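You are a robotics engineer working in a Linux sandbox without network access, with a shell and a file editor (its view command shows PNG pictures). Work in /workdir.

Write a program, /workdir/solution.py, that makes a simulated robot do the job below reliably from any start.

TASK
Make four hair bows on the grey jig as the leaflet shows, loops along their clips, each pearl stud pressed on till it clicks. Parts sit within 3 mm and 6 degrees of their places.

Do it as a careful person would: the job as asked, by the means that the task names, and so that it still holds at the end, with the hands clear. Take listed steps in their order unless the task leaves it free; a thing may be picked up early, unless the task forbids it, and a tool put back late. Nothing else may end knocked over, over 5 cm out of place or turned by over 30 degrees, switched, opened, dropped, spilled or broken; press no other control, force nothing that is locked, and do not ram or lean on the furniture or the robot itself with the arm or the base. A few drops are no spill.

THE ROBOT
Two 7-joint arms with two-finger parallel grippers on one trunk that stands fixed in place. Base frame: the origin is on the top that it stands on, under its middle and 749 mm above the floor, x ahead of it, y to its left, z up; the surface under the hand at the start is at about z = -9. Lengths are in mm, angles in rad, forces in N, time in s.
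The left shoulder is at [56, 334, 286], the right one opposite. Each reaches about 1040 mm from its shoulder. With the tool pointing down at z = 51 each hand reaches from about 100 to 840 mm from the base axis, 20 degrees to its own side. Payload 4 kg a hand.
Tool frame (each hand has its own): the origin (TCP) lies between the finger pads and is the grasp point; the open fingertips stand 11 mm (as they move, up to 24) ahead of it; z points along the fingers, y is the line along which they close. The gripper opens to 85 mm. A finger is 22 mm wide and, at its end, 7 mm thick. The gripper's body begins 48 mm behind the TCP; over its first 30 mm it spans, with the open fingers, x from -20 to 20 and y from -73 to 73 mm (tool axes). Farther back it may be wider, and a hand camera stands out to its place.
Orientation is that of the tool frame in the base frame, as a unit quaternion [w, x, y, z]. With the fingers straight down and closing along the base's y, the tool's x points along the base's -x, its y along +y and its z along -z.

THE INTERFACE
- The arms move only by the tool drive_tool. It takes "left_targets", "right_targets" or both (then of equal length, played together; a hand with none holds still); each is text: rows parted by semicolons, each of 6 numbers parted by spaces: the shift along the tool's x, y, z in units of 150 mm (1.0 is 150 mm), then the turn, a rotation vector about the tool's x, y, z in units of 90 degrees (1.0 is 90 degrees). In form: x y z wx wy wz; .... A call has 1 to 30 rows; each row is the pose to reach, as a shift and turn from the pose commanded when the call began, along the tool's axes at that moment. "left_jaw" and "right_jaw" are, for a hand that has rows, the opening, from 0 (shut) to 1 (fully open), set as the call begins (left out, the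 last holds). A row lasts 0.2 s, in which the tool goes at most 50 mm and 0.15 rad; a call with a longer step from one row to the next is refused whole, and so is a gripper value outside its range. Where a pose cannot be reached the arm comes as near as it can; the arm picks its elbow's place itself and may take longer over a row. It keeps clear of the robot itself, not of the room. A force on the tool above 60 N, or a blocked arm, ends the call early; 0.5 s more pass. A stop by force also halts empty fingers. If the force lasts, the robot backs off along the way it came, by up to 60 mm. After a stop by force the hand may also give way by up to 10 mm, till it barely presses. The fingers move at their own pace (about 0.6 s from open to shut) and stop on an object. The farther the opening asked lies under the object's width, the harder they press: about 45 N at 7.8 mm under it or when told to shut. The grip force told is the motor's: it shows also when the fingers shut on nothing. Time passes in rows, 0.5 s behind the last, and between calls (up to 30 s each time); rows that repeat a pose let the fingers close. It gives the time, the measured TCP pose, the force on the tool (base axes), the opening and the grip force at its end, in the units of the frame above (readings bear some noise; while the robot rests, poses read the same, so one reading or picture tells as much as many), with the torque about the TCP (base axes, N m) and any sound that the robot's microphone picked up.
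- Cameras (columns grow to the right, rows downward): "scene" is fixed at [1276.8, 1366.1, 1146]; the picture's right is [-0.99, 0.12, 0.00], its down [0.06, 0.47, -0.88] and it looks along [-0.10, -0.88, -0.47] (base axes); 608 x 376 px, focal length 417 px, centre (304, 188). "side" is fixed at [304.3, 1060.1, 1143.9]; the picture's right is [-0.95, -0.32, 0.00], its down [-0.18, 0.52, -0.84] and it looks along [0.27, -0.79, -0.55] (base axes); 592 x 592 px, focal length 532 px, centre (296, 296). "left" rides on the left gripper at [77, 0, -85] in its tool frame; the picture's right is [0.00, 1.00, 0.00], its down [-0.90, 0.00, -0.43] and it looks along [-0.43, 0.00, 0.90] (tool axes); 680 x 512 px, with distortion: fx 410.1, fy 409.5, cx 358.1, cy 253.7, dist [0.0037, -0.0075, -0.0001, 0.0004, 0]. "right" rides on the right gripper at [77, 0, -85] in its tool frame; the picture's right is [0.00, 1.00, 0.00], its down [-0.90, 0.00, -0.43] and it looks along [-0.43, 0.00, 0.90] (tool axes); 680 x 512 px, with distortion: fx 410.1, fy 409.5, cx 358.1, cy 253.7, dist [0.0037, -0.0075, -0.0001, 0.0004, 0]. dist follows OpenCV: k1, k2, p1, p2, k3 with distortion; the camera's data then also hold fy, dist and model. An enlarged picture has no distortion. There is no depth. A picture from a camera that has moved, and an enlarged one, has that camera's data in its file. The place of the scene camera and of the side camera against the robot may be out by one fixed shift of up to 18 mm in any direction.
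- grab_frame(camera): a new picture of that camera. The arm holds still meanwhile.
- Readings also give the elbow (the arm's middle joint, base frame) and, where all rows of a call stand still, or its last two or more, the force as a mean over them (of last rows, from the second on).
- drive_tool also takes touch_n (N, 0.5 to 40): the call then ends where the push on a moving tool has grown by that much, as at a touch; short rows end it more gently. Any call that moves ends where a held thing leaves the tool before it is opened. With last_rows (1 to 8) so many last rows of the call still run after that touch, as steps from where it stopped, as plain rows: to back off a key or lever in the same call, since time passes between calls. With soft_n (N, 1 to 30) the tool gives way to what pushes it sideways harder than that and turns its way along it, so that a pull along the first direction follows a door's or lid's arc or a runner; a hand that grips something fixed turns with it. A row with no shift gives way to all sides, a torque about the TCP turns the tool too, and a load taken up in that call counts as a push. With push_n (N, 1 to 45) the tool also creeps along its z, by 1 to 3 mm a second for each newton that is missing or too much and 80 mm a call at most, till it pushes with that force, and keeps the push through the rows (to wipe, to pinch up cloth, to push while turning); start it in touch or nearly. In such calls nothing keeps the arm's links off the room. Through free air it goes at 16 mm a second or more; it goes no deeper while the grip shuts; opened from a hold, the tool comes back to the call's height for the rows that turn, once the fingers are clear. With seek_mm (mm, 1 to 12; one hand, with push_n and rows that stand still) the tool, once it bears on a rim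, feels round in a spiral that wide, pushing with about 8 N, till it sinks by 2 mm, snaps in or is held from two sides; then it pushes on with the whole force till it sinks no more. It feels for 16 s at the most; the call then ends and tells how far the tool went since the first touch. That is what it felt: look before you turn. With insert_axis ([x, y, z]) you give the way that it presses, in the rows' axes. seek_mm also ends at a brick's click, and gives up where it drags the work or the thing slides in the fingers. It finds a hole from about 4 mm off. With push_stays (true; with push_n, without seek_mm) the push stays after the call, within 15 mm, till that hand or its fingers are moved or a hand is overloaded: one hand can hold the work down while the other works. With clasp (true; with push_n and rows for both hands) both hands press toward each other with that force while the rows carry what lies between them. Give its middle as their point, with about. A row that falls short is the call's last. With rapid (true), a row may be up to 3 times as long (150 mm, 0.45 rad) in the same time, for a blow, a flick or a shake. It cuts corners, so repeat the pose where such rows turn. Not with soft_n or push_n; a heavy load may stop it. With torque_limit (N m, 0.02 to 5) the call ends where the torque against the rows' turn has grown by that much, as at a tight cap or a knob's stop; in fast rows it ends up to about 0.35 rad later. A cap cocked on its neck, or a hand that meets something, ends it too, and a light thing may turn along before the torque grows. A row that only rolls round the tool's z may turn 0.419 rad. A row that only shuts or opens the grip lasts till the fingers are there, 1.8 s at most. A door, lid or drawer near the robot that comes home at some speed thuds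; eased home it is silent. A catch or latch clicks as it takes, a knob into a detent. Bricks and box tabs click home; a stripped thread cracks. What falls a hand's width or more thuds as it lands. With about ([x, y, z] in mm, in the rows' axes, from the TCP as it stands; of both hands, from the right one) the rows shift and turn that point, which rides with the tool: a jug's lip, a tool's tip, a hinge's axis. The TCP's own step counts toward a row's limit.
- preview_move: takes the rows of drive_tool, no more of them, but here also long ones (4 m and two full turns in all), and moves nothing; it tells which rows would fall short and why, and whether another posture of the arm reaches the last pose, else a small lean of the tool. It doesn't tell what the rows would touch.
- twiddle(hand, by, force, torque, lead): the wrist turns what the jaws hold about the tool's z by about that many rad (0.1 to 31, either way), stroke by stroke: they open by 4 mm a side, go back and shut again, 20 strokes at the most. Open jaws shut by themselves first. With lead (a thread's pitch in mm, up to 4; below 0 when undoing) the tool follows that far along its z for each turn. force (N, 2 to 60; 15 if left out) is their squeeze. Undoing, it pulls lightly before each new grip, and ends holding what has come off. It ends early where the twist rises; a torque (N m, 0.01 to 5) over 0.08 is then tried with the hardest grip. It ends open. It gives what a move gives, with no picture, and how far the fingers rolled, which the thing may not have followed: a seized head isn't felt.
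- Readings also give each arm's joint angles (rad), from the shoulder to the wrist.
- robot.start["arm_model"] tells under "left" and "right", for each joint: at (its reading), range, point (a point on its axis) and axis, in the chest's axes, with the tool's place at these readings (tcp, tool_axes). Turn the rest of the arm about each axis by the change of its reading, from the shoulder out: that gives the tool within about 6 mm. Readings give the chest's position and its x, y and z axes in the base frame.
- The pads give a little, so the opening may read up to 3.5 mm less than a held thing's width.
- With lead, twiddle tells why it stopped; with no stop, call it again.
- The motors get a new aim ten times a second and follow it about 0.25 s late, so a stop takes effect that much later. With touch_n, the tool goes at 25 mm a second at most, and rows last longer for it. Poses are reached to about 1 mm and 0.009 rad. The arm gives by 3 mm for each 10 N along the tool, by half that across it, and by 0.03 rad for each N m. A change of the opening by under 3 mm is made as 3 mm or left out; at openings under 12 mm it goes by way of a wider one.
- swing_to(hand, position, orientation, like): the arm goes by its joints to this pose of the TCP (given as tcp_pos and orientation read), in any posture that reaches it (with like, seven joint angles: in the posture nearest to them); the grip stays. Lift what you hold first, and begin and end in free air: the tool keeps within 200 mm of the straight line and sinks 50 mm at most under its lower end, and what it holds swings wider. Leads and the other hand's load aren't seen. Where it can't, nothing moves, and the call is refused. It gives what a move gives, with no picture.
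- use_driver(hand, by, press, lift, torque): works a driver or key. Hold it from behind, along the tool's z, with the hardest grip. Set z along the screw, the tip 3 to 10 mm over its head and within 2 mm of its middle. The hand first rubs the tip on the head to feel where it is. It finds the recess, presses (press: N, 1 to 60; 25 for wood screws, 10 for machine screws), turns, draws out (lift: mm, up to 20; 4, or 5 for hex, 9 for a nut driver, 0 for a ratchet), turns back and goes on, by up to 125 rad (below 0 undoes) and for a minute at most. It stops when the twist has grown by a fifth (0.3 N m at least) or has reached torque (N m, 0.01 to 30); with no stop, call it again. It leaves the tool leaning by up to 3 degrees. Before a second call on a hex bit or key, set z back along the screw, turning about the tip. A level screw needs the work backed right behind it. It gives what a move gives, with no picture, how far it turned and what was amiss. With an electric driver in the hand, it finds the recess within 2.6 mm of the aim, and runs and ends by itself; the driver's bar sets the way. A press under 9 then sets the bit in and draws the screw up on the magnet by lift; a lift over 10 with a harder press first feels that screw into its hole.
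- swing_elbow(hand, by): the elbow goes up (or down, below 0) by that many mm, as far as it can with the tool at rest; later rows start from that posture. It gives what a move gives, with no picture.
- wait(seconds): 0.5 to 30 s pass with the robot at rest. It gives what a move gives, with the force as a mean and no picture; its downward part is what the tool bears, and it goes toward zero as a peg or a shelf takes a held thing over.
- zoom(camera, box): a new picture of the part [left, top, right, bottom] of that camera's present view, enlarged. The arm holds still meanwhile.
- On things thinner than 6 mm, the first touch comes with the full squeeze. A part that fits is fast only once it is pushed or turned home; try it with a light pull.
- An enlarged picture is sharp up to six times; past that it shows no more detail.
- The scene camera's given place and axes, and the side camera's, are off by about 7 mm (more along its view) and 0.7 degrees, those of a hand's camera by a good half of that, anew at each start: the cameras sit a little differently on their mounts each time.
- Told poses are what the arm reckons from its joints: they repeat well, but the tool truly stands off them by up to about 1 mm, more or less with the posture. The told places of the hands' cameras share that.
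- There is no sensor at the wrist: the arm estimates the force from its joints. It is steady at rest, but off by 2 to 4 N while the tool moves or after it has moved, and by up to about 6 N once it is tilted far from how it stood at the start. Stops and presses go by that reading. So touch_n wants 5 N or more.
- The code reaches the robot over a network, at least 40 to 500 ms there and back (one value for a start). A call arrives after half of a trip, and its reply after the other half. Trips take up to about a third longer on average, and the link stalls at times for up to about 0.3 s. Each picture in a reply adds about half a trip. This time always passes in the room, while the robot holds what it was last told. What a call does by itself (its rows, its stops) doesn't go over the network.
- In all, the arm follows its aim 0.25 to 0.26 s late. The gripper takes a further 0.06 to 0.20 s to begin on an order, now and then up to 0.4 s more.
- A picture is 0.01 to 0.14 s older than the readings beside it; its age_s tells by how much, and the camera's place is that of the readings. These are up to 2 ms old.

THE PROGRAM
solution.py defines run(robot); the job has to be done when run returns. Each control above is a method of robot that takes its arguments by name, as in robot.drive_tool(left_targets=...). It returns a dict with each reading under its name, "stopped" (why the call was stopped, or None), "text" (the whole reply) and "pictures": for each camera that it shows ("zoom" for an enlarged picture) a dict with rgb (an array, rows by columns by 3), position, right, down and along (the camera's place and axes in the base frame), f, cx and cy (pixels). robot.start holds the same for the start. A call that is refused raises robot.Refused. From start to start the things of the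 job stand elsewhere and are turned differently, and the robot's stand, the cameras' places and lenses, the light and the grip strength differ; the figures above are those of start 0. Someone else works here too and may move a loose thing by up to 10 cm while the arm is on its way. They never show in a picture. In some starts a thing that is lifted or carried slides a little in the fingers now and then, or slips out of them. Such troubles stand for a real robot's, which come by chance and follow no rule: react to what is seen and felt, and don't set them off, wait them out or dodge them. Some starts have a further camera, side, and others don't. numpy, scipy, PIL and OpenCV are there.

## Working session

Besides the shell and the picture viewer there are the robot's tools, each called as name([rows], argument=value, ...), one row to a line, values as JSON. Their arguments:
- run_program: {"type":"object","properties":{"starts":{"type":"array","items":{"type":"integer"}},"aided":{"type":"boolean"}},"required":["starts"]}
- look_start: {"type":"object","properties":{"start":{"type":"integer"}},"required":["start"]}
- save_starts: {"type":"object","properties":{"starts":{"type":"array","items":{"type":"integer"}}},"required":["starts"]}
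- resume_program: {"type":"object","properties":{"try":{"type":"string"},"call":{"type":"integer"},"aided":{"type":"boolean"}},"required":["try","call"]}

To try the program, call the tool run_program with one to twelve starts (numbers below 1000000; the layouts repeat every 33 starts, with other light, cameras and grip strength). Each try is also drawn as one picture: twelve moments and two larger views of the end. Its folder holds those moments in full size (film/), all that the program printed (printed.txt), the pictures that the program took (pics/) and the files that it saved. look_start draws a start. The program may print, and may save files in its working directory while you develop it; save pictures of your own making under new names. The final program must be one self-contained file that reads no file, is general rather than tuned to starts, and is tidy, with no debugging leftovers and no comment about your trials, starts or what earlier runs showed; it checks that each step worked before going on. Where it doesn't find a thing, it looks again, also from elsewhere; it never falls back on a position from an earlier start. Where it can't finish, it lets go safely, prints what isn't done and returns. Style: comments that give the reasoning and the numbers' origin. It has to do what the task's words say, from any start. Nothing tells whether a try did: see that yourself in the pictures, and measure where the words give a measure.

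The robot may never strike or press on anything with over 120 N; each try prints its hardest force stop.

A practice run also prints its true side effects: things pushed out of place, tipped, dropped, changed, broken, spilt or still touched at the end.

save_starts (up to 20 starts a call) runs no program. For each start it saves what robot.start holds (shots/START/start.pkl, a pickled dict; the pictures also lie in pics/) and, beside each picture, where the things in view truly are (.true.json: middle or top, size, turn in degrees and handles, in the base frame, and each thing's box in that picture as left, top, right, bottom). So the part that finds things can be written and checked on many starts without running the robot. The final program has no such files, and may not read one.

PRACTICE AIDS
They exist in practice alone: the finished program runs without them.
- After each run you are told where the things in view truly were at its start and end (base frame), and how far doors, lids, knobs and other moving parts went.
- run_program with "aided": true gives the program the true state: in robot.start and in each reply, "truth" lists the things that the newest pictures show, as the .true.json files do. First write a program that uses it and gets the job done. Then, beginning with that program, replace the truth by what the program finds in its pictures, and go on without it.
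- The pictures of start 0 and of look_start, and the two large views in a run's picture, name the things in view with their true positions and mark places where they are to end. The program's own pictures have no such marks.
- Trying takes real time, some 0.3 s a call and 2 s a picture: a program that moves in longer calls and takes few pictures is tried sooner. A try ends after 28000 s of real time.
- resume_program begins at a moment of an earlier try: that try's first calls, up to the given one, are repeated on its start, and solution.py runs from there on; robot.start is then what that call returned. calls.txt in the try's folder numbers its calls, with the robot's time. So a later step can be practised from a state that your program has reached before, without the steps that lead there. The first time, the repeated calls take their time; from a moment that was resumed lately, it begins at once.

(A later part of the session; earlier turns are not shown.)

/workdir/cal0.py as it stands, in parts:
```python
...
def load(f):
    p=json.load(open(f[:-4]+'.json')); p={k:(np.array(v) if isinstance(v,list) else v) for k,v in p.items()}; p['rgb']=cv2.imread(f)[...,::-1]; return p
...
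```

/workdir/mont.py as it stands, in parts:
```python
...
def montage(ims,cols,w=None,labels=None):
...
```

View /workdir/tmp/m2.png

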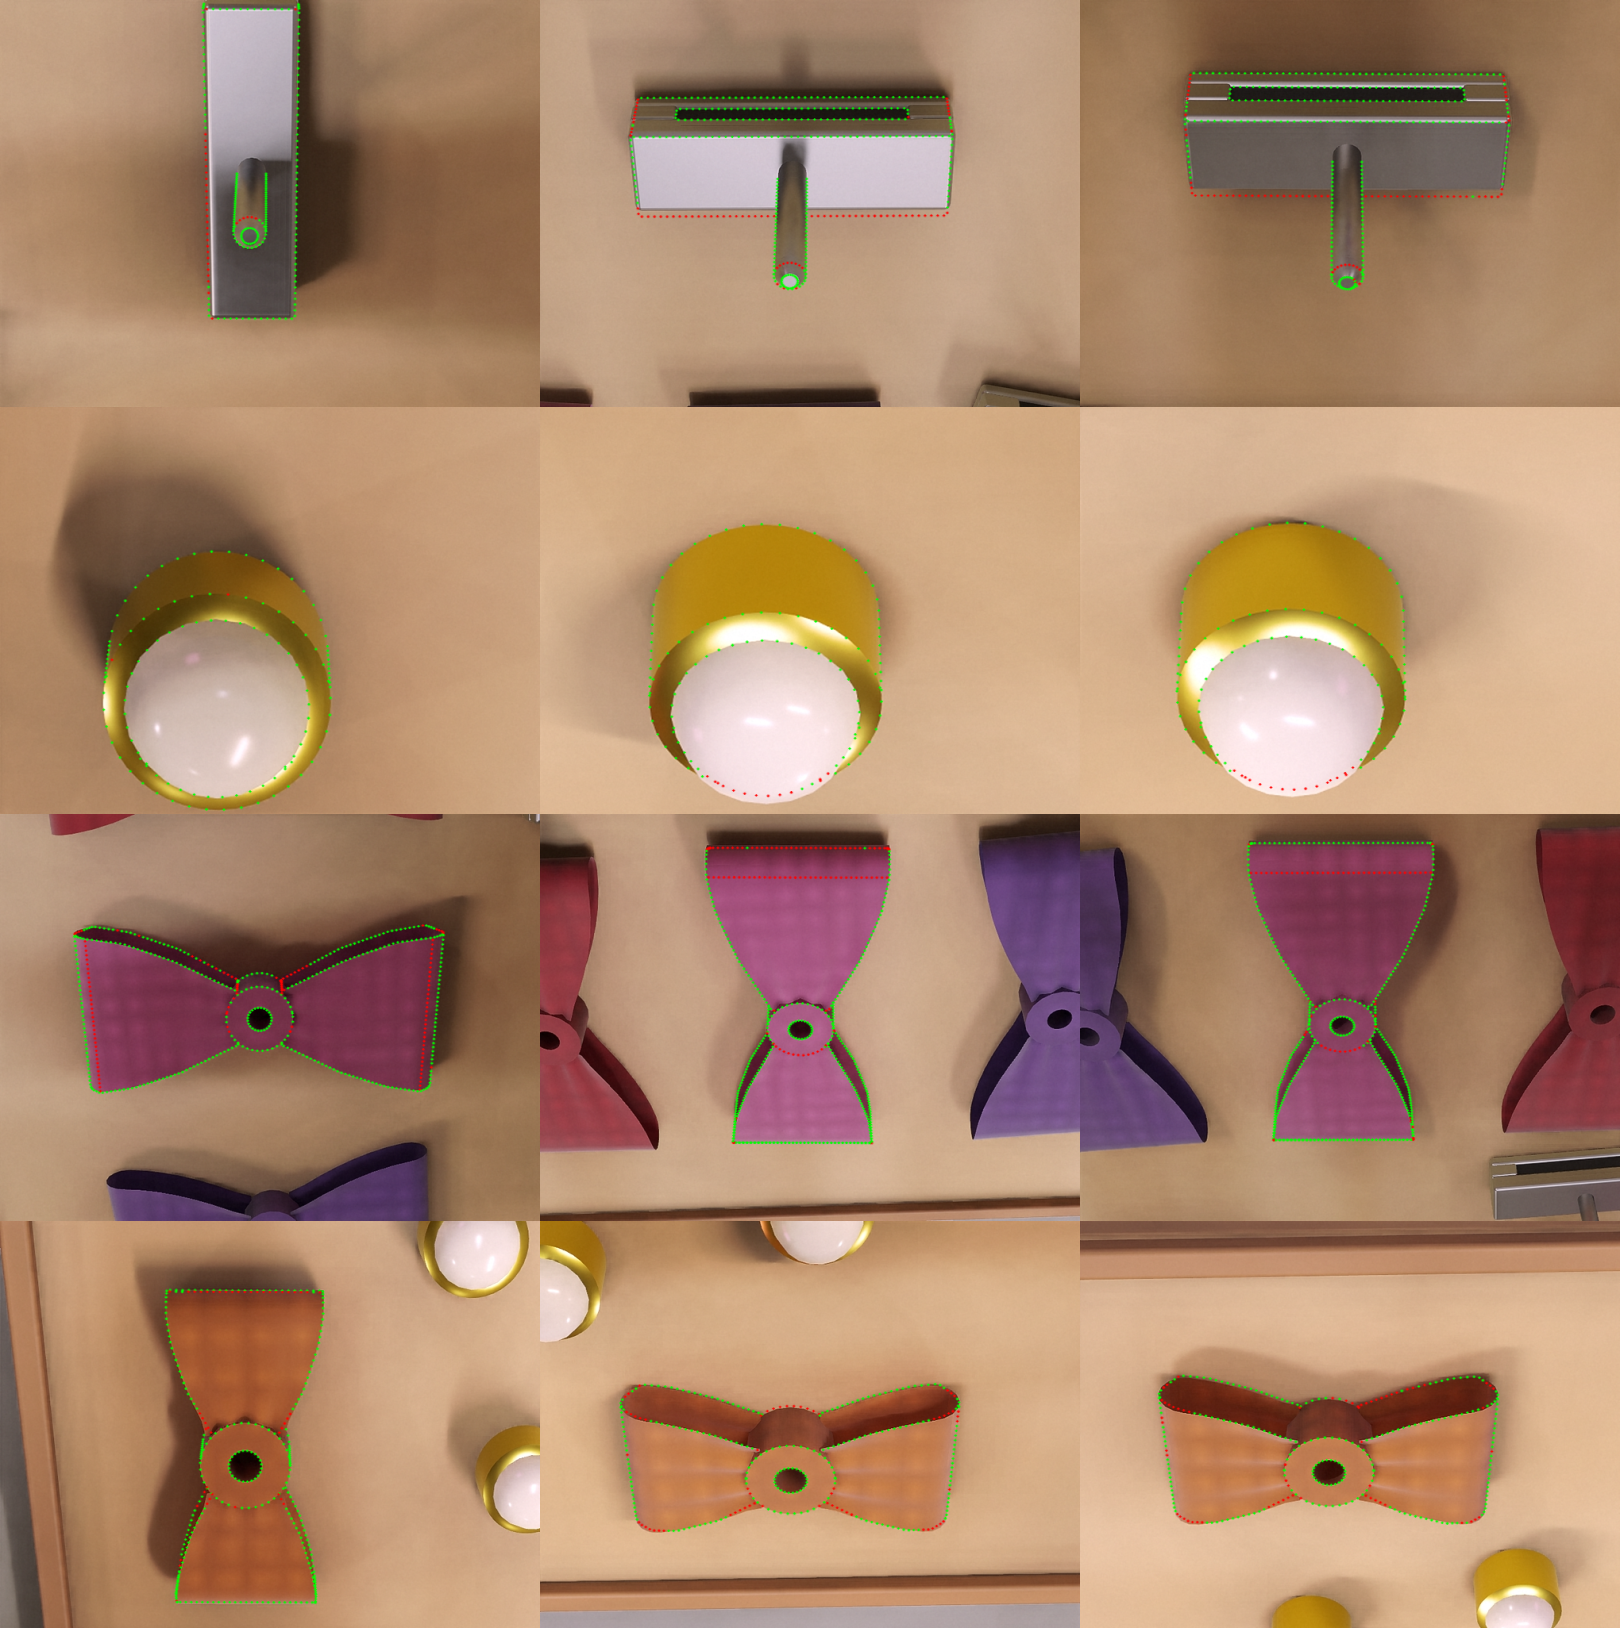

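```bash
cd /workdir && ls -la . src runs && cat src/a_geom.py src/b_shape.py src/d_view.py
```

```text
.:
total 84
drwxr-xr-x  8 agent agent 4096 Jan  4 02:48 .
drwxr-xr-x 22 root  root  4096 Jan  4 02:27 ..
-rw-r--r--  1 agent agent 1945 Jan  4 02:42 c1.py
-rw-r--r--  1 agent agent 3177 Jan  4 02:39 cal0.py
-rw-r--r--  1 agent agent 3734 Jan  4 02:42 collect.py
-rw-r--r--  1 agent agent 6352 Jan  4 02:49 dims.py
-rw-r--r--  1 agent agent 1295 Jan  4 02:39 ik0.py
-rw-r--r--  1 agent agent 2997 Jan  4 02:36 lib0.py
-rw-r--r--  1 agent agent 1616 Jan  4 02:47 meas.py
-rw-r--r--  1 agent agent  875 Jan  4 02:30 mont.py
drwxr-xr-x  2 agent agent 4096 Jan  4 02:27 pics
drwxr-xr-x  9 agent agent 4096 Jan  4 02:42 runs
drwxr-xr-x 42 agent agent 4096 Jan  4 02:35 shots
-rw-r--r--  1 agent agent 8621 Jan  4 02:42 solution.py
drwxr-xr-x  2 agent agent 4096 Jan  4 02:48 src
drwxr-xr-x  3 agent agent 4096 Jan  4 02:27 start0
-rw-r--r--  1 agent agent  599 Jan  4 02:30 summ.py
drwxr-xr-x  2 agent agent 4096 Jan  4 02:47 tmp

runs:
total 36
drwxr-xr-x 9 agent agent 4096 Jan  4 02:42 .
drwxr-xr-x 8 agent agent 4096 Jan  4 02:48 ..
drwxr-xr-x 4 agent agent 4096 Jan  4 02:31 002_start0
drwxr-xr-x 4 agent agent 4096 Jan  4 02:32 003_start0
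drwxr-xr-x 4 agent agent 4096 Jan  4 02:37 005_start0
drwxr-xr-x 4 agent agent 4096 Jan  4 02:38 005_start3
drwxr-xr-x 4 agent agent 4096 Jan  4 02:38 005_start5
drwxr-xr-x 4 agent agent 4096 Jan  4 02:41 006_start3
drwxr-xr-x 4 agent agent 4096 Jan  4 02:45 007_start1

src:
total 24
drwxr-xr-x 2 agent agent 4096 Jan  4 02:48 .
drwxr-xr-x 8 agent agent 4096 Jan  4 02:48 ..
-rw-r--r-- 1 agent agent 2942 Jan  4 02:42 a_geom.py
-rw-r--r-- 1 agent agent 3227 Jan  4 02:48 b_shape.py
-rw-r--r-- 1 agent agent 5071 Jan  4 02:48 d_view.py
"""Makes four hair bows on the jig, in the order of the leaflet.

Every thing on the bench has a small solid model. Its edges are fitted to
enlarged pictures of the hand cameras, which are first calibrated on the jig.
Each part is measured where it lies, again in the fingers, and once more on the
jig. Lengths are in mm, angles in rad, and a pose is a 4 x 4 matrix.
"""
import itertools
from dataclasses import dataclass
from functools import cached_property

import cv2
import numpy as np
from scipy.spatial import ConvexHull, cKDTree
from scipy.spatial.transform import Rotation

# ----------------------------------------------------------------------------
# Geometry
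# ----------------------------------------------------------------------------

DEG = np.pi / 180
UP = np.array([0.0, 0.0, 1.0])


class Trouble(Exception):
    """A step did not work. The text says what was seen or felt."""


def frame(shift=(0, 0, 0), turn=(0, 0, 0)):
    """The pose with this origin and this rotation vector."""
    pose = np.eye(4)
    pose[:3, :3] = cv2.Rodrigues(np.array(turn, float))[0]
    pose[:3, 3] = shift
    return pose


def inverse(pose):
    return np.linalg.inv(pose)


def apply(pose, points):
    return np.asarray(points, float) @ pose[:3, :3].T + pose[:3, 3]


def origin(pose):
    return pose[:3, 3]


def turn_of(pose):
    return Rotation.from_matrix(pose[:3, :3]).as_rotvec()


def moved(pose, shift=(0, 0, 0), turn=(0, 0, 0)):
    """The pose shifted, and turned about its own origin, in the base's axes."""
    result = frame(turn=turn) @ pose
    result[:3, 3] = origin(pose) + shift
    return result


def difference(goal, pose):
    """The shift and the turn (six numbers) with which moved() takes pose to goal."""
    return np.r_[origin(goal) - origin(pose), turn_of(goal[:3, :3] @ pose[:3, :3].T)]


def length(vectors):
    return np.linalg.norm(vectors, axis=-1)


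def unit(vectors):
    return vectors / np.maximum(length(vectors), 1e-9)[..., None]


def wrap(angle, period=2 * np.pi):
    return (angle + period / 2) % period - period / 2


def bearing(vector):
    return np.arctan2(vector[1], vector[0])


def towards(angle):
    return np.array([np.cos(angle), np.sin(angle), 0.0])


def turn_between(a, b):
    """The shortest turn that takes the direction a to the direction b."""
    axis = np.cross(a, b)
    return unit(axis) * np.arctan2(length(axis), a @ b)


def tilt_of(pose):
    return np.arccos(np.clip(pose[2, 2], -1, 1))


def tool_pose(place, heading, lean=(0, 0, 0)):
    """The fingers point down and the camera looks along heading; then the tool leans."""
    down = frame(turn=heading * UP) @ np.diag([-1.0, 1.0, -1.0, 1.0])
    return moved(down, place, lean)


def heading_and_lean(tool):
    lean = turn_between(-UP, tool[:3, 2])
    return bearing(-moved(tool, turn=-lean)[:3, 0]), lean


def corners(low, high):
    return np.array(list(itertools.product(*zip(low, high))), float)


# ----------------------------------------------------------------------------
# Solid models
# ----------------------------------------------------------------------------

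def ring(radius, z, count=40, x=0.0, y=0.0):
    angles = np.arange(count) * 2 * np.pi / count
    return np.c_[x + radius * np.cos(angles), y + radius * np.sin(angles), np.full(count, z)]


def lathe(*profile, count=40):
    """The corners of a round solid, from (radius, height) pairs."""
    return np.concatenate([ring(radius, z, count) for radius, z in profile])


def faces_of(solid):
    """The planes (n, d) round a convex solid: n . x + d is below zero inside."""
    return np.unique(ConvexHull(solid).equations.round(5), axis=0)


def hidden(points, eye, solids, skin=0.0):
    """Which points have one of the convex solids, less its skin, between them and the eye."""
    result = np.zeros(len(points), bool)
    for faces in solids:
        start = points @ faces[:, :3].T + faces[:, 3] + skin
        rate = faces[:, :3] @ eye + faces[:, 3] + skin - start
        crossing = -start / np.where(rate == 0, 1e-9, rate)
        enters = np.where(rate < 0, crossing, 0).max(axis=1, initial=0)
        leaves = np.where(rate >= 0, crossing, 1).min(axis=1, initial=1)
        result |= enters < leaves
    return result


class Shape:
    """Convex solids and outlines drawn on them, with points spaced along all their edges."""

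    def __init__(self, solids, outlines=(), spacing=1.0):
        self.corners = np.concatenate(solids)
        self.solids = [faces_of(solid) for solid in solids]
        lines = []
        for piece, solid in enumerate(solids):
            hull = ConvexHull(solid)
            for face, k in itertools.product(range(len(hull.simplices)), range(3)):
                other = hull.neighbors[face, k]
                normals = hull.equations[[face, other], :3]
                if face < other and normals[0] @ normals[1] < 0.9999:
                    ends = solid[np.delete(hull.simplices[face], k)]
                    # Facets that meet at under 25 degrees stand for a round surface.
                    lines.append((*ends, normals, normals[0] @ normals[1] < 0.9, piece))
        for piece, (outline, normal) in enumerate(outlines, len(solids)):
            for a, b in zip(outline, np.roll(outline, 1, axis=0)):
                lines.append((a, b, np.array([normal, normal]), True, piece))
        samples = []
        for a, b, *rest in lines:
            count = max(1, round(length(b - a) / spacing))
            step = (b - a) / count
            samples += [(a + (k + 0.5) * step, step, *rest) for k in range(count)]
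        self.points, self.steps, self.normals, self.sharp, self.piece = map(np.array, zip(*samples))

    def seen_from(self, eye):
        """The numbers of the points that show as an edge from eye (in the shape's axes)."""
        facing = np.einsum("nij,nj->ni", self.normals, eye - self.points) > 0
        shown = np.flatnonzero((facing[:, 0] != facing[:, 1]) | (self.sharp & facing[:, 0]))
        return shown[~hidden(self.points[shown], eye, self.solids, skin=0.1)]

    def solids_at(self, pose):
        back = inverse(pose)
        return [faces @ back for faces in self.solids]


# ----------------------------------------------------------------------------
# Seeing
# ----------------------------------------------------------------------------

def camera_pose(picture):
    axes = np.c_[picture["right"], picture["down"], picture["along"]]
    return frame(picture["position"], turn_of(axes))


def gradient_products(image):
    """xx, xy and yy of the gradient (grey levels a pixel), as a mean over the colours."""
    gx = cv2.Scharr(image, cv2.CV_32F, 1, 0, scale=1 / 32)
    gy = cv2.Scharr(image, cv2.CV_32F, 0, 1, scale=1 / 32)
    return np.dstack([(a * b).mean(axis=2) for a, b in ((gx, gx), (gx, gy), (gy, gy))])


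def steepness(products, nx, ny):
    """The gradient along (nx, ny). One that points over 30 degrees off counts as none."""
    xx, xy, yy = np.moveaxis(products, -1, 0)
    along = xx * nx * nx + 2 * xy * nx * ny + yy * ny * ny
    return np.sqrt(np.maximum(along - 3 * (xx + yy - along), 0))


def sample(image, pixels):
    return cv2.remap(image, pixels.astype(np.float32), None, cv2.INTER_LINEAR,
                     borderMode=cv2.BORDER_REPLICATE)


@dataclass
class Edges:
    """Edge points of a model, and where a picture shows them."""
    index: np.ndarray    # their numbers in the shape
    points: np.ndarray   # their places
    across: np.ndarray   # directions square to the edge and to the line of sight
    offset: np.ndarray   # how far along these the picture's edge lies
    clarity: np.ndarray  # from 0 (no edge) to 1
    span: np.ndarray     # the length of edge that a point stands for, as seen


class View:
    """An enlarged picture of a hand camera."""

    def __init__(self, picture, correction, cover):
        self.rgb = np.asarray(picture["rgb"])
        self.told = camera_pose(picture)
        self.correction = correction  # the arm's own array, so a later calibration counts too
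        self.cover = cover            # solids known to be in the way: the fingers and their load
        self.focal = picture["f"]
        self.centre = np.array([picture["cx"], picture["cy"]]) - 0.5  # told from a pixel's corner

    @property
    def pose(self):
        return self.told @ self.correction

    @property
    def eye(self):
        return origin(self.pose)

    @cached_property
    def products(self):
        return gradient_products(cv2.GaussianBlur(self.rgb.astype(np.float32), (0, 0), 1.0))

    @cached_property
    def grain(self):
        """The gradient that noise makes; most of any picture is plain surface."""
        return 0.1 + np.sqrt(np.percentile(self.products[::4, ::4, ::2].sum(axis=2), 35))

    def project(self, points):
        local = apply(inverse(self.pose), points)
        return self.centre + self.focal * local[..., :2] / np.maximum(local[..., 2:], 1)

    def at_height(self, pixels, z):
        slopes = (np.asarray(pixels, float) - self.centre) / self.focal
        rays = np.insert(slopes, 2, 1, axis=-1) @ self.pose[:3, :3].T
        return self.eye + rays * ((z - self.eye[2]) / np.minimum(rays[..., 2], -0.2))[..., None]

    def frames(self, points):
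        pixels = self.project(points)
        return ((pixels > 3) & (pixels < np.array(self.rgb.shape[1::-1]) - 4)).all(axis=-1)

    def shows(self, points, cover=()):
        return self.frames(points) & ~hidden(points, self.eye, [*self.cover, *cover])

    def pixel_size(self, point):
        return (point - self.eye) @ self.pose[:3, 2] / self.focal

    def colour(self, points):
        return np.median(sample(self.rgb, self.project(points)[None])[0], axis=0)

    def visible(self, shape, pose, cover=()):
        index = shape.seen_from(apply(inverse(pose), self.eye))
        return index[self.shows(apply(pose, shape.points[index]), cover)]

    def match(self, shape, pose, index, width):
        """Looks to both sides of each edge point for a clear edge within about width."""
        points = apply(pose, shape.points[index])
        across = np.cross(shape.steps[index] @ pose[:3, :3].T, unit(points - self.eye))
        span, across = length(across), unit(across)
        step = 0.7 * self.pixel_size(origin(pose))
        count = int(2.5 * width / step) + 3
        offsets = np.arange(-count, count + 1) * step
        pixels = self.project(points[:, None] + offsets[:, None] * across[:, None])
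        normal = unit(pixels[:, -1] - pixels[:, 0])
        profile = steepness(sample(self.products, pixels), normal[:, :1], normal[:, 1:])
        before, here, after = profile[:, :-2], profile[:, 1:-1], profile[:, 2:]
        peaks = np.where((here > before) & (here >= after), np.maximum(here - 2 * self.grain, 0), 0)
        best = np.argmax(np.sqrt(peaks) * np.exp(-0.5 * (offsets[1:-1] / width) ** 2), axis=1)
        before, here, after, peak = (a[np.arange(len(best)), best] for a in (before, here, after, peaks))
        between = 0.5 * (after - before) / np.maximum(2 * here - before - after, 1e-6)
        offset = offsets[1:-1][best] + step * np.clip(between, -0.5, 0.5)
        return Edges(index, points, across, offset, np.tanh(peak / (4 * self.grain)), span)
```

```bash
cd /workdir && cat dims.py && cat collect.py && cat c1.py && cat mont.py
```

```text
import pickle,sys,time
for f in('a_geom','b_shape','d_view'): exec(open(f'src/{f}.py').read())
from mont import montage
np.set_printoptions(precision=3,suppress=True,linewidth=160)
def draw(v,shape,pose,width=None,im=None,cover=()):
    im=v.rgb[...,::-1].copy() if im is None else im;i=v.visible(shape,pose,cover)
    if len(i)==0: return im
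    e=v.match(shape,pose,i,width or max(.25,v.pixel_size(origin(pose))))
    for p,o,c in zip(v.project(e.points),e.offset,e.clarity):
        cv2.circle(im,tuple(np.round(p*8).astype(int).tolist()),8,(0,255,0) if c>.4 and abs(o)<(width or max(.25,v.pixel_size(origin(pose)))) else (0,0,255),-1,cv2.LINE_AA,3)
    return im
def fit0(shape,pose,views,spread,widths,cal=None):
    p0=pose
    for w in widths:
        A=[];b=[]
        for v in views:
            ww=max(w,v.pixel_size(origin(pose)))
            e=v.match(shape,pose,v.visible(shape,pose),ww)
            k=np.sqrt(e.clarity*np.minimum(e.span,1)/(1+(e.offset/(.6*ww))**2)**2)/.3
            J=np.c_[e.across,np.cross(e.points-origin(pose),e.across)]
            if cal is not None: R=v.pose[:3,:3];J=np.c_[J,-e.across@R,-np.cross(e.points-v.eye,e.across)@R]
            A.append(J*k[:,None]);b.append(e.offset*k)
        s=np.array(spread,float);d=difference(p0,pose)
        if cal is not None: s=np.r_[s,4,4,4,.01,.01,.01];d=np.r_[d,difference(np.eye(4),cal)]
        x=np.linalg.lstsq(np.vstack(A+[np.diag(1/s)]),np.concatenate(b+[d/s]),rcond=None)[0]
        pose=moved(pose,x[:3],x[3:6])
        if cal is not None: cal[:]=cal@frame(x[6:9],x[9:])
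    return pose
def score(shape,pose,views,w):
    t=0;n=0
    for v in views:
        ww=max(w,.6*v.pixel_size(origin(pose)))
        e=v.match(shape,pose,v.visible(shape,pose),ww*2);t+=(e.span*e.clarity*np.exp(-.5*(e.offset/ww)**2)).sum();n+=e.span.sum()
    return t/n
def tune(make,P,sets,steps,spread,keys=None):
    for st in steps:
        sh=make(**P)
        for s in sets: s[0]=fit0(sh,s[0],s[1],spread,[max(.25,2*st)]*3)
        f=lambda Q:(lambda sh:np.mean([score(sh,p,v,max(.1,st*1.3)) for p,v in sets]))(make(**Q))
        best=f(P)
        for k in keys or P:
            for sg in (1,-1):
                ok=False
                for r in range(4):
                    Q=dict(P);Q[k]=round(Q[k]+sg*st,3);c=f(Q)
                    if c>best+1e-4: best=c;P=Q;ok=True
                    else: break
                if ok: break
        print(st,round(best,3),P,flush=True)
    return P
def jig(nx=58,ny=38,ox=30,oy=12,ix=25.5,iy=7.5,ch=1.5,cz=1.5,h=5,dz=.3,dr=6,dx=109,dy=38,px=120,py=80):
    S=[corners((-px,-py,-16),(px,py,0))];O=[]
    for a,b in [(1,1),(1,-1),(-1,-1),(-1,1)]:
        for s in(1,-1):
            S.append(np.array([(a*nx+x,b*ny+s*y,z) for x in(-ix,ix) for y,z in((iy,0),(iy,h-cz),(iy+ch,h),(oy,h),(oy,0))]))
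            S.append(np.array([(a*nx+s*x,b*ny+y,z) for y in(-oy,oy) for x,z in((ix,0),(ix,h-cz),(ix+ch,h),(ox,h),(ox,0))]))
        O.append((ring(dr,dz,24,a*dx,b*dy),UP))
    return Shape(S,O,2.5)
def fitc(shape,pose,views,widths,cal,sl=(.01,1e-6,1e-6,1e-6)):
    p0=pose;c=np.zeros(10);cal[:]=np.eye(4)
    for w in widths:
        A=[];b=[]
        for v in views:
            ww=max(w,v.pixel_size(origin(pose)))
            e=v.match(shape,pose,v.visible(shape,pose),ww)
            k=np.sqrt(e.clarity*np.minimum(e.span,1)/(1+(e.offset/(.6*ww))**2)**2)/.5
            l=apply(inverse(v.pose),e.points);m=e.across@v.pose[:3,:3]
            J=np.c_[e.across,np.cross(e.points-origin(pose),e.across),-m,-np.cross(l,m),-m[:,2]*l[:,2],-m[:,0]*l[:,0],-m[:,0]*l[:,2],-m[:,1]*l[:,2]]
            A.append(J*k[:,None]);b.append(e.offset*k)
        s=np.r_[9,9,9,.003,.003,.1,4,4,4,.01,.01,.01,sl];d=np.r_[difference(p0,pose),-c]
        x=np.linalg.lstsq(np.vstack(A+[np.diag(1/s)]),np.concatenate(b+[d/s]),rcond=None)[0]
        pose=moved(pose,x[:3],x[3:6]);c+=x[6:]
        K=np.eye(4);K[2,2]+=c[6];K[0,0]+=c[7];K[0,2]=c[8];K[1,2]=c[9];cal[:]=frame(c[:3],c[3:6])@K
    return pose,c
def jig(nx=58,ny=38,ox=29.65,oy=11.6,ix=25.55,iy=7.5,ch=1.4,cz=1.5,h=5,dz=.3,dr=6,dx=109,dy=38,px=120,py=80,pz=0):
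    S=[corners((-px,-py,-16-pz),(px,py,pz))];O=[]
    for a,b in [(1,1),(1,-1),(-1,-1),(-1,1)]:
        for s in(1,-1):
            S.append(np.array([(a*nx+x,b*ny+s*y,z) for x in(-ix,ix) for y,z in((iy,0),(iy,h-cz),(iy+ch,h),(oy,h),(oy,0))]))
            S.append(np.array([(a*nx+s*x,b*ny+y,z) for y in(-oy,oy) for x,z in((ix,0),(ix,h-cz),(ix+ch,h),(ox,h),(ox,0))]))
        O.append((ring(dr,dz,24,a*dx,b*dy),UP))
    return Shape(S,O,2.5)
import glob,cal0
def calsets():
    out=[]
    L=pickle.load(open('runs/007_start1/log.pkl','rb'))
    for h in('right','left'): out.append((frame((441,-43,10.5),UP*136*DEG),[o['pictures']['zoom'] for t,s,o in L if t=='cal' and s==h]))
    for d,J,y in (('0',[446,-50,8],137),('3',[469,-62,9],135),('5',[472,10,9],-140)):
        z=[cal0.load(f) for f in sorted(glob.glob(f'runs/005_start{d}/pics/*zoom.png'))]
        out.append((frame(J,UP*y*DEG),z[:7]))
        if d=='5':out.append((frame(J,UP*y*DEG),z[7:14]))
    return out
def clip(bx=24.8,by=6.8,bz=12.8,pr=2.2,tr=1.2,cz=39.5,H=41,sx=18,s0=4,s1=9):
    O=[(np.array([(-sx,s*by,s0),(sx,s*by,s0),(sx,s*by,s1),(-sx,s*by,s1)]),np.array([0,s,0])) for s in(1,-1)]
    return Shape([corners((-bx,-by,.2),(bx,by,bz)),lathe((pr,bz-1),(pr,cz),(tr,H),count=24)],O)
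def stud(r=8,z1=9.5,r2=6.5,z2=11,pr=6.5,top=15.5):
    a=np.radians(np.arange(0,81,10))
    return Shape([lathe((r,0),(r,z1),(r2,z2)),lathe(*zip(pr*np.cos(a),top-pr+pr*np.sin(a)))])
def loopf(Lx):
  def loop(hr=7.6,hz=10,r=2.75,e=Lx,w0=5.5,w1=12,w2=16.5,w3=18,t0=9,t1=10.5,t2=11,t3=10,t4=8,b0=1,b2=0,b3=1):
    st=[(5,w0,b0,t0),(.45*Lx,w1,b2,t1),(.72*Lx,w2,b2,t2),(e-3,w3,b3,t3),(e-.8,w3,11-t4,t4),(e,w3,5,6)]
    wing=np.array([(x,s*w,z) for x,w,a,b in st for s in(1,-1) for z in(a,b)])
    return Shape([lathe((hr,0),(hr,hz)),wing,wing*[-1,1,1]],[(ring(r,hz,24),UP)])
  return loop
def load007():
    L=pickle.load(open('runs/007_start1/log.pkl','rb'));C={h:np.eye(4) for h in('right','left')}
    V=lambda tag:[View(o['pictures']['zoom'],C[s],[]) for t,s,o in L if t==tag]
    sh=jig(px=119.6,py=79.7,pz=-.5,dz=.5);v=V('cal')
    for h,vv in(('right',v[:6]),('left',v[6:])): fitc(sh,frame((441,-43,10.5),UP*136*DEG),vv,[8,8,6,6,4,4,3,3,2,2,1.5,1,1,.7,.5,.5,.4,.4,.3,.3],C[h])
    return L,V
import pickle,sys,re
class Arm:
    def __init__(s,robot,side):
        s.robot,s.side=robot,side
        s.model={k:np.array(v,float) for k,v in robot.start['arm_model'][side].items()}
        s.chest=frame(robot.start['chest position'])
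        s.read(robot.start); s.aim=s.pose
        p=robot.start['pictures'][side]; c=frame(p['position']); c[:3,:3]=np.c_[p['right'],p['down'],p['along']]
        s.mount=inverse(s.pose)@c; s.f=p['f']; s.c=np.array([p['cx'],p['cy']])
        s.shoulder=apply(s.chest,s.model['point'][1])
    def read(s,o):
        s.pose=frame(o[s.side+'_tcp_pos'],Rotation.from_quat(np.roll(o[s.side+'_orientation'],-1)).as_rotvec()); s.q=np.array(o[s.side+'_joint angles'])
    def fk(s,q):
        T=s.chest;P=[];A=[];m=s.model
        for p,a,d in zip(m['point'],m['axis'],q-m['at']):
            P.append(apply(T,p));A.append(T[:3,:3]@a);S=frame(turn=a*d);S[:3,3]=p-S[:3,:3]@p;T=T@S
        E=frame(m['tcp']);E[:3,:3]=m['tool_axes'].T
        return T@E,np.array(P),np.array(A)
    def canon(s,goal):
        q=np.array([bearing(origin(goal)-s.shoulder)*s.model['axis'][0][2],.6,0,1.5,0,1.0,0])
        for i in range(60):
            T,P,A=s.fk(q);J=np.r_[np.cross(A,origin(T)-P).T/1000,A.T];J[:,2]=0
            e=difference(goal,T)/[1e3,1e3,1e3,1,1,1];d=J.T@np.linalg.solve(J@J.T+1e-4*np.eye(6),e);q=q+d/max(1,abs(d).max()/.3)
        return wrap(q)
    def swing(s,goal):
        q=s.canon(goal)
        o=s.robot.swing_to(hand=s.side,position=origin(goal).tolist(),orientation=np.roll(Rotation.from_matrix(goal[:3,:3]).as_quat(),1).tolist(),like=q.tolist())
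        s.read(o);s.aim=goal;print('swing',o['time'],q.round(2),s.q,o['stopped'])
    def go(s,goal,jaw=None,hold=1):
        h0,l0=heading_and_lean(s.aim);h1,l1=heading_and_lean(goal)
        a0,a1=[bearing(origin(x)-s.shoulder) for x in (s.aim,goal)]
        h0=a0+(h0-a0)%(2*np.pi);h1=a1+(h1-a1)%(2*np.pi)
        n=int(np.ceil(max(1,length(origin(goal)-origin(s.aim))/45,np.hypot(h1-h0,length(l1-l0))/.125)))
        ps=[tool_pose(origin(s.aim)*(1-f)+origin(goal)*f,h0+(h1-h0)*f,l0+(l1-l0)*f) for f in np.arange(1,n+1)/n]+[goal]*hold
        while ps:
            a,ps=ps[:30],ps[30:]
            rows=';'.join(' '.join('%.5f'%v for v in np.r_[origin(r)/150,turn_of(r)/(np.pi/2)]) for r in [inverse(s.aim)@p for p in a])
            k={s.side+'_targets':rows}
            if jaw is not None:k[s.side+'_jaw']=jaw/85
            o=s.robot.drive_tool(**k);s.read(o);s.aim=a[-1]
            if length(origin(s.aim)-origin(s.pose))>5: s.aim=s.pose
        print(s.side,o['time'],origin(goal).round(),difference(goal,s.pose).round(2),s.q,[l for l in o['text'].split('\n') if 'reach' in l])
    def look(s,X,heading,pitch,dist):
        T=tool_pose((0,0,0),heading*DEG)@frame(turn=(0,pitch*DEG,0))
        return moved(T,np.array(X)-apply(T@s.mount,unit(np.array([0,-.2,1]))*dist))
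    def zoom(s,tag,X=None,r=0,box=None):
        if box is None:
            d=apply(inverse(s.pose@s.mount),X);c=s.c+s.f*d[:2]/d[2];k=r*s.f/d[2]
            box=np.clip(np.r_[c-k,c+k],0,[680,512,680,512]).astype(int).tolist()
        try:o=s.robot.zoom(camera=s.side,box=box)
        except s.robot.Refused as e: print(e);return
        LOG.append((tag,s.side,{k:v for k,v in o.items() if k!='text'}));return o
LOG=[]
def run(robot):
    out=sys.stdout; sys.stdout=open('log.txt','w')
    try: main(robot)
    finally:
        pickle.dump(LOG,open('log.pkl','wb'));sys.stdout.close();sys.stdout=out
def calibrate(A,J):
    a=bearing(J-A.shoulder)/DEG+180
    for h,pitch,dist in [(80,15,320),(80,-12,260),(0,-18,270),(0,28,270),(-80,-12,260),(-80,15,320)][::1 if A.side=='right' else -1]:
        A.go(A.look(J,a+h,pitch,dist),hold=2)
        A.zoom('cal',J,125)
def main(robot):
    LOG.append(('start',None,robot.start))
    L=Arm(robot,'left');R=Arm(robot,'right')
    tr=robot.start['truth']
    J=np.array([t for t in tr if t['name']=='bow jig'][0]['centre'])+[0,0,6]
    L.swing(tool_pose((480,420,320),-120*DEG))
    R.go(tool_pose((*origin(R.pose)[:2],330),0))
    for A in (R,L):
        calibrate(A,J)
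        if A is R:
            A.go(A.look([330,-200,110],-137,-45,330),hold=2);A.zoom('leaf',box=[0,0,680,512])
            A.go(A.look([330,-200,110],-137,-20,380),hold=2);A.zoom('leaf',box=[0,0,680,512])
        names=['bow clip','large ribbon loop','nest','rim'] if A is R else ['small ribbon loop','pearl stud']
        for n in names:
            if n=='nest': t=dict(centre=apply(frame(J,UP*tr[0]['yaw']*DEG),[58,-38,2]),yaw=tr[0]['yaw'],size=[56])
            elif n=='rim': t=dict(centre=[640,-100,3],yaw=137,size=[160])
            else: t=min([t for t in tr if t['name']==n],key=lambda t:abs(length(np.array(t['centre'])-A.shoulder)-(700 if A is R else 500)))
            X=np.array(t['centre']);a=bearing(X-A.shoulder)/DEG+180
            A.go(tool_pose(X+[0,0,150],a*DEG))
            h0=a+wrap(t['yaw']-a,90)
            for h,pitch in [(h0,-5),(h0,14),(h0-90,14),(h0-90,-25),(h0+90,-25)]:
                A.go(A.look(X,h,pitch,215),hold=2);A.zoom(n,X,t['size'][0]*.5+6);LOG[-1][2]['thing']=t
            A.go(tool_pose(X+[0,0,150],a*DEG))
        if A is R:R.go(tool_pose((600,-330,320),-120*DEG))
    L.go(tool_pose((520,150,200),-160*DEG))
    R.go(tool_pose((500,-200,230),90*DEG)@frame(turn=(0,-65*DEG,0)))
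    for h,w in ((-90,85),(-90,56),(-90,30),(-90,14),(-180,14)):
        L.go(tool_pose((500,180,120),h*DEG),jaw=w,hold=4);R.zoom('hand',[500,180,210],135)
        L.zoom('fing',box=[0,0,680,512])
    for P in ((450,100,250),(400,250,250)):
        L.go(tool_pose(P,bearing(np.array([60,0,0])-P))@frame(turn=(0,-70*DEG,0)),jaw=85,hold=3);L.zoom('mast',box=[0,0,680,512])
import sys,cv2,numpy as np
def montage(ims,cols,w=None,labels=None):
    if w is None: w=ims[0].shape[1]
    out=[cv2.resize(i,(w,int(i.shape[0]*w/i.shape[1])),interpolation=cv2.INTER_AREA if w<i.shape[1] else cv2.INTER_CUBIC) for i in ims]
    h=max(i.shape[0] for i in out)
    rows=(len(out)+cols-1)//cols
    M=np.zeros((rows*h,cols*w,3),np.uint8)
    for k,i in enumerate(out):
        if i.ndim==2: i=cv2.cvtColor(i,cv2.COLOR_GRAY2BGR)
        i=i.copy()
        if labels: 
            cv2.putText(i,str(labels[k]),(3,14),0,0.45,(0,0,0),3);cv2.putText(i,str(labels[k]),(3,14),0,0.45,(0,255,255),1)
        M[k//cols*h:k//cols*h+i.shape[0],k%cols*w:k%cols*w+w]=i
    return M
if __name__=='__main__':
    out,cols,w=sys.argv[1],int(sys.argv[2]),int(sys.argv[3])
    fs=sys.argv[4:]
    cv2.imwrite(out,montage([cv2.imread(f) for f in fs],cols,w,[f[-28:] for f in fs]))
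```

View /workdir/start0/pics/000_side.png

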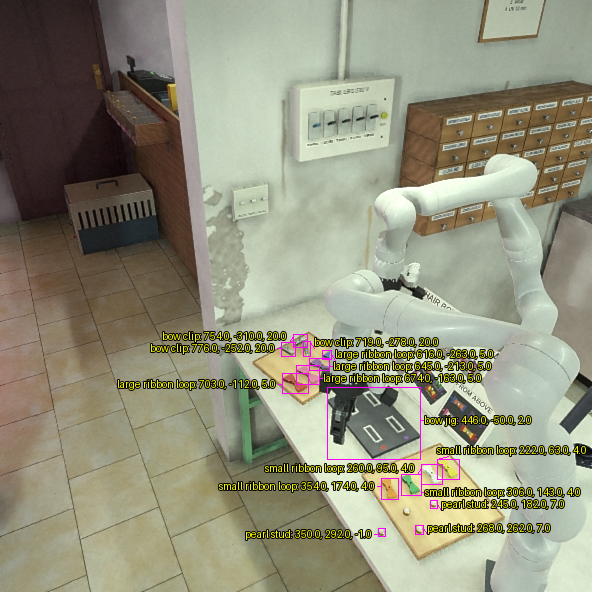

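```bash
cd /workdir && cat summ.py && python3 - <<'E'
import pickle,cv2,numpy as np
from mont import montage
L=pickle.load(open('runs/007_start1/log.pkl','rb'))
print([(t,s) for t,s,o in L])
g=lambda tag:[o['pictures']['zoom']['rgb'][...,::-1] for t,s,o in L if t==tag]
ims=g('leaf')+g('bow clip')[:4:2]+g('large ribbon loop')[:4:2]+g('small ribbon loop')[:1]+g('pearl stud')[:4:3]+g('nest')[:1]+g('rim')[:1]+g('fing')[3:4]
cv2.imwrite('tmp/m.png',montage(ims,4,480))
s=L[0][2]
print(s.keys()); print(s['truth'][:3])
E
```

```text
import pickle,json,glob,sys
import numpy as np
for i in map(int,sys.argv[1:]):
    s=pickle.load(open(f'shots/{i}/start.pkl','rb'))
    t=json.load(open(f'shots/{i}/pics/000_scene.true.json'))['things']
    print(i,'L',s['left_tcp_pos'],'R',s['right_tcp_pos'],{c:(p['position'].round().tolist(),p['rgb'].shape[:2],p['f']) for c,p in s['pictures'].items()})
    d={}
    for x in t: d.setdefault(x['name'],[]).append((*[int(v) for v in x['centre']],int(x['yaw']))+((('tilt',x['tilt']),) if x['tilt'] else ()))
    for k,v in d.items(): print('   ',k,v, {tuple(x['size']) for x in t if x['name']==k})
[('start', None), ('cal', 'right'), ('cal', 'right'), ('cal', 'right'), ('cal', 'right'), ('cal', 'right'), ('cal', 'right'), ('leaf', 'right'), ('leaf', 'right'), ('bow clip', 'right'), ('bow clip', 'right'), ('bow clip', 'right'), ('bow clip', 'right'), ('bow clip', 'right'), ('large ribbon loop', 'right'), ('large ribbon loop', 'right'), ('large ribbon loop', 'right'), ('large ribbon loop', 'right'), ('large ribbon loop', 'right'), ('nest', 'right'), ('nest', 'right'), ('nest', 'right'), ('nest', 'right'), ('nest', 'right'), ('rim', 'right'), ('rim', 'right'), ('rim', 'right'), ('rim', 'right'), ('rim', 'right'), ('cal', 'left'), ('cal', 'left'), ('cal', 'left'),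 ('cal', 'left'), ('cal', 'left'), ('cal', 'left'), ('small ribbon loop', 'left'), ('small ribbon loop', 'left'), ('small ribbon loop', 'left'), ('small ribbon loop', 'left'), ('small ribbon loop', 'left'), ('pearl stud', 'left'), ('pearl stud', 'left'), ('pearl stud', 'left'), ('pearl stud', 'left'), ('pearl stud', 'left'), ('hand', 'right'), ('fing', 'left'), ('hand', 'right'), ('fing', 'left'), ('hand', 'right'), ('fing', 'left'), ('hand', 'right'), ('fing', 'left'), ('hand', 'right'), ('fing', 'left'), ('mast', 'left'), ('mast', 'left')]
dict_keys(['stopped', 'text', 'time', 'left_tcp_pos', 'left_orientation', 'left_force', 'left_wrist_torque', 'left_opening', 'left_grasp_force', 'left_joint angles', 'left_elbow', 'right_tcp_pos', 'right_orientation', 'right_force', 'right_wrist_torque', 'right_opening', 'right_grasp_force', 'right_joint angles', 'right_elbow', 'chest position', 'chest axes', 'truth', 'pictures', 'arm_model'])
[{'name': 'bow jig', 'centre': [441.0, -44.0, 5.0], 'size': [240.0, 160.0, 21.0], 'yaw': 136.0, 'tilt': 0, 'foot_top_z': [-6.0, 15.0]}, {'name': 'bow clip', 'centre': [619.0, -266.0, 23.0], 'size': [50.0, 14.0, 41.0], 'yaw': 33.0, 'tilt': 0, 'foot_top_z': [2.0, 43.0]}, {'name': 'large ribbon loop', 'centre': [680.0, -162.0, 8.0], 'size': [82.0, 36.0, 11.0], 'yaw': 131.0, 'tilt': 0, 'foot_top_z': [2.0, 13.0]}]
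```

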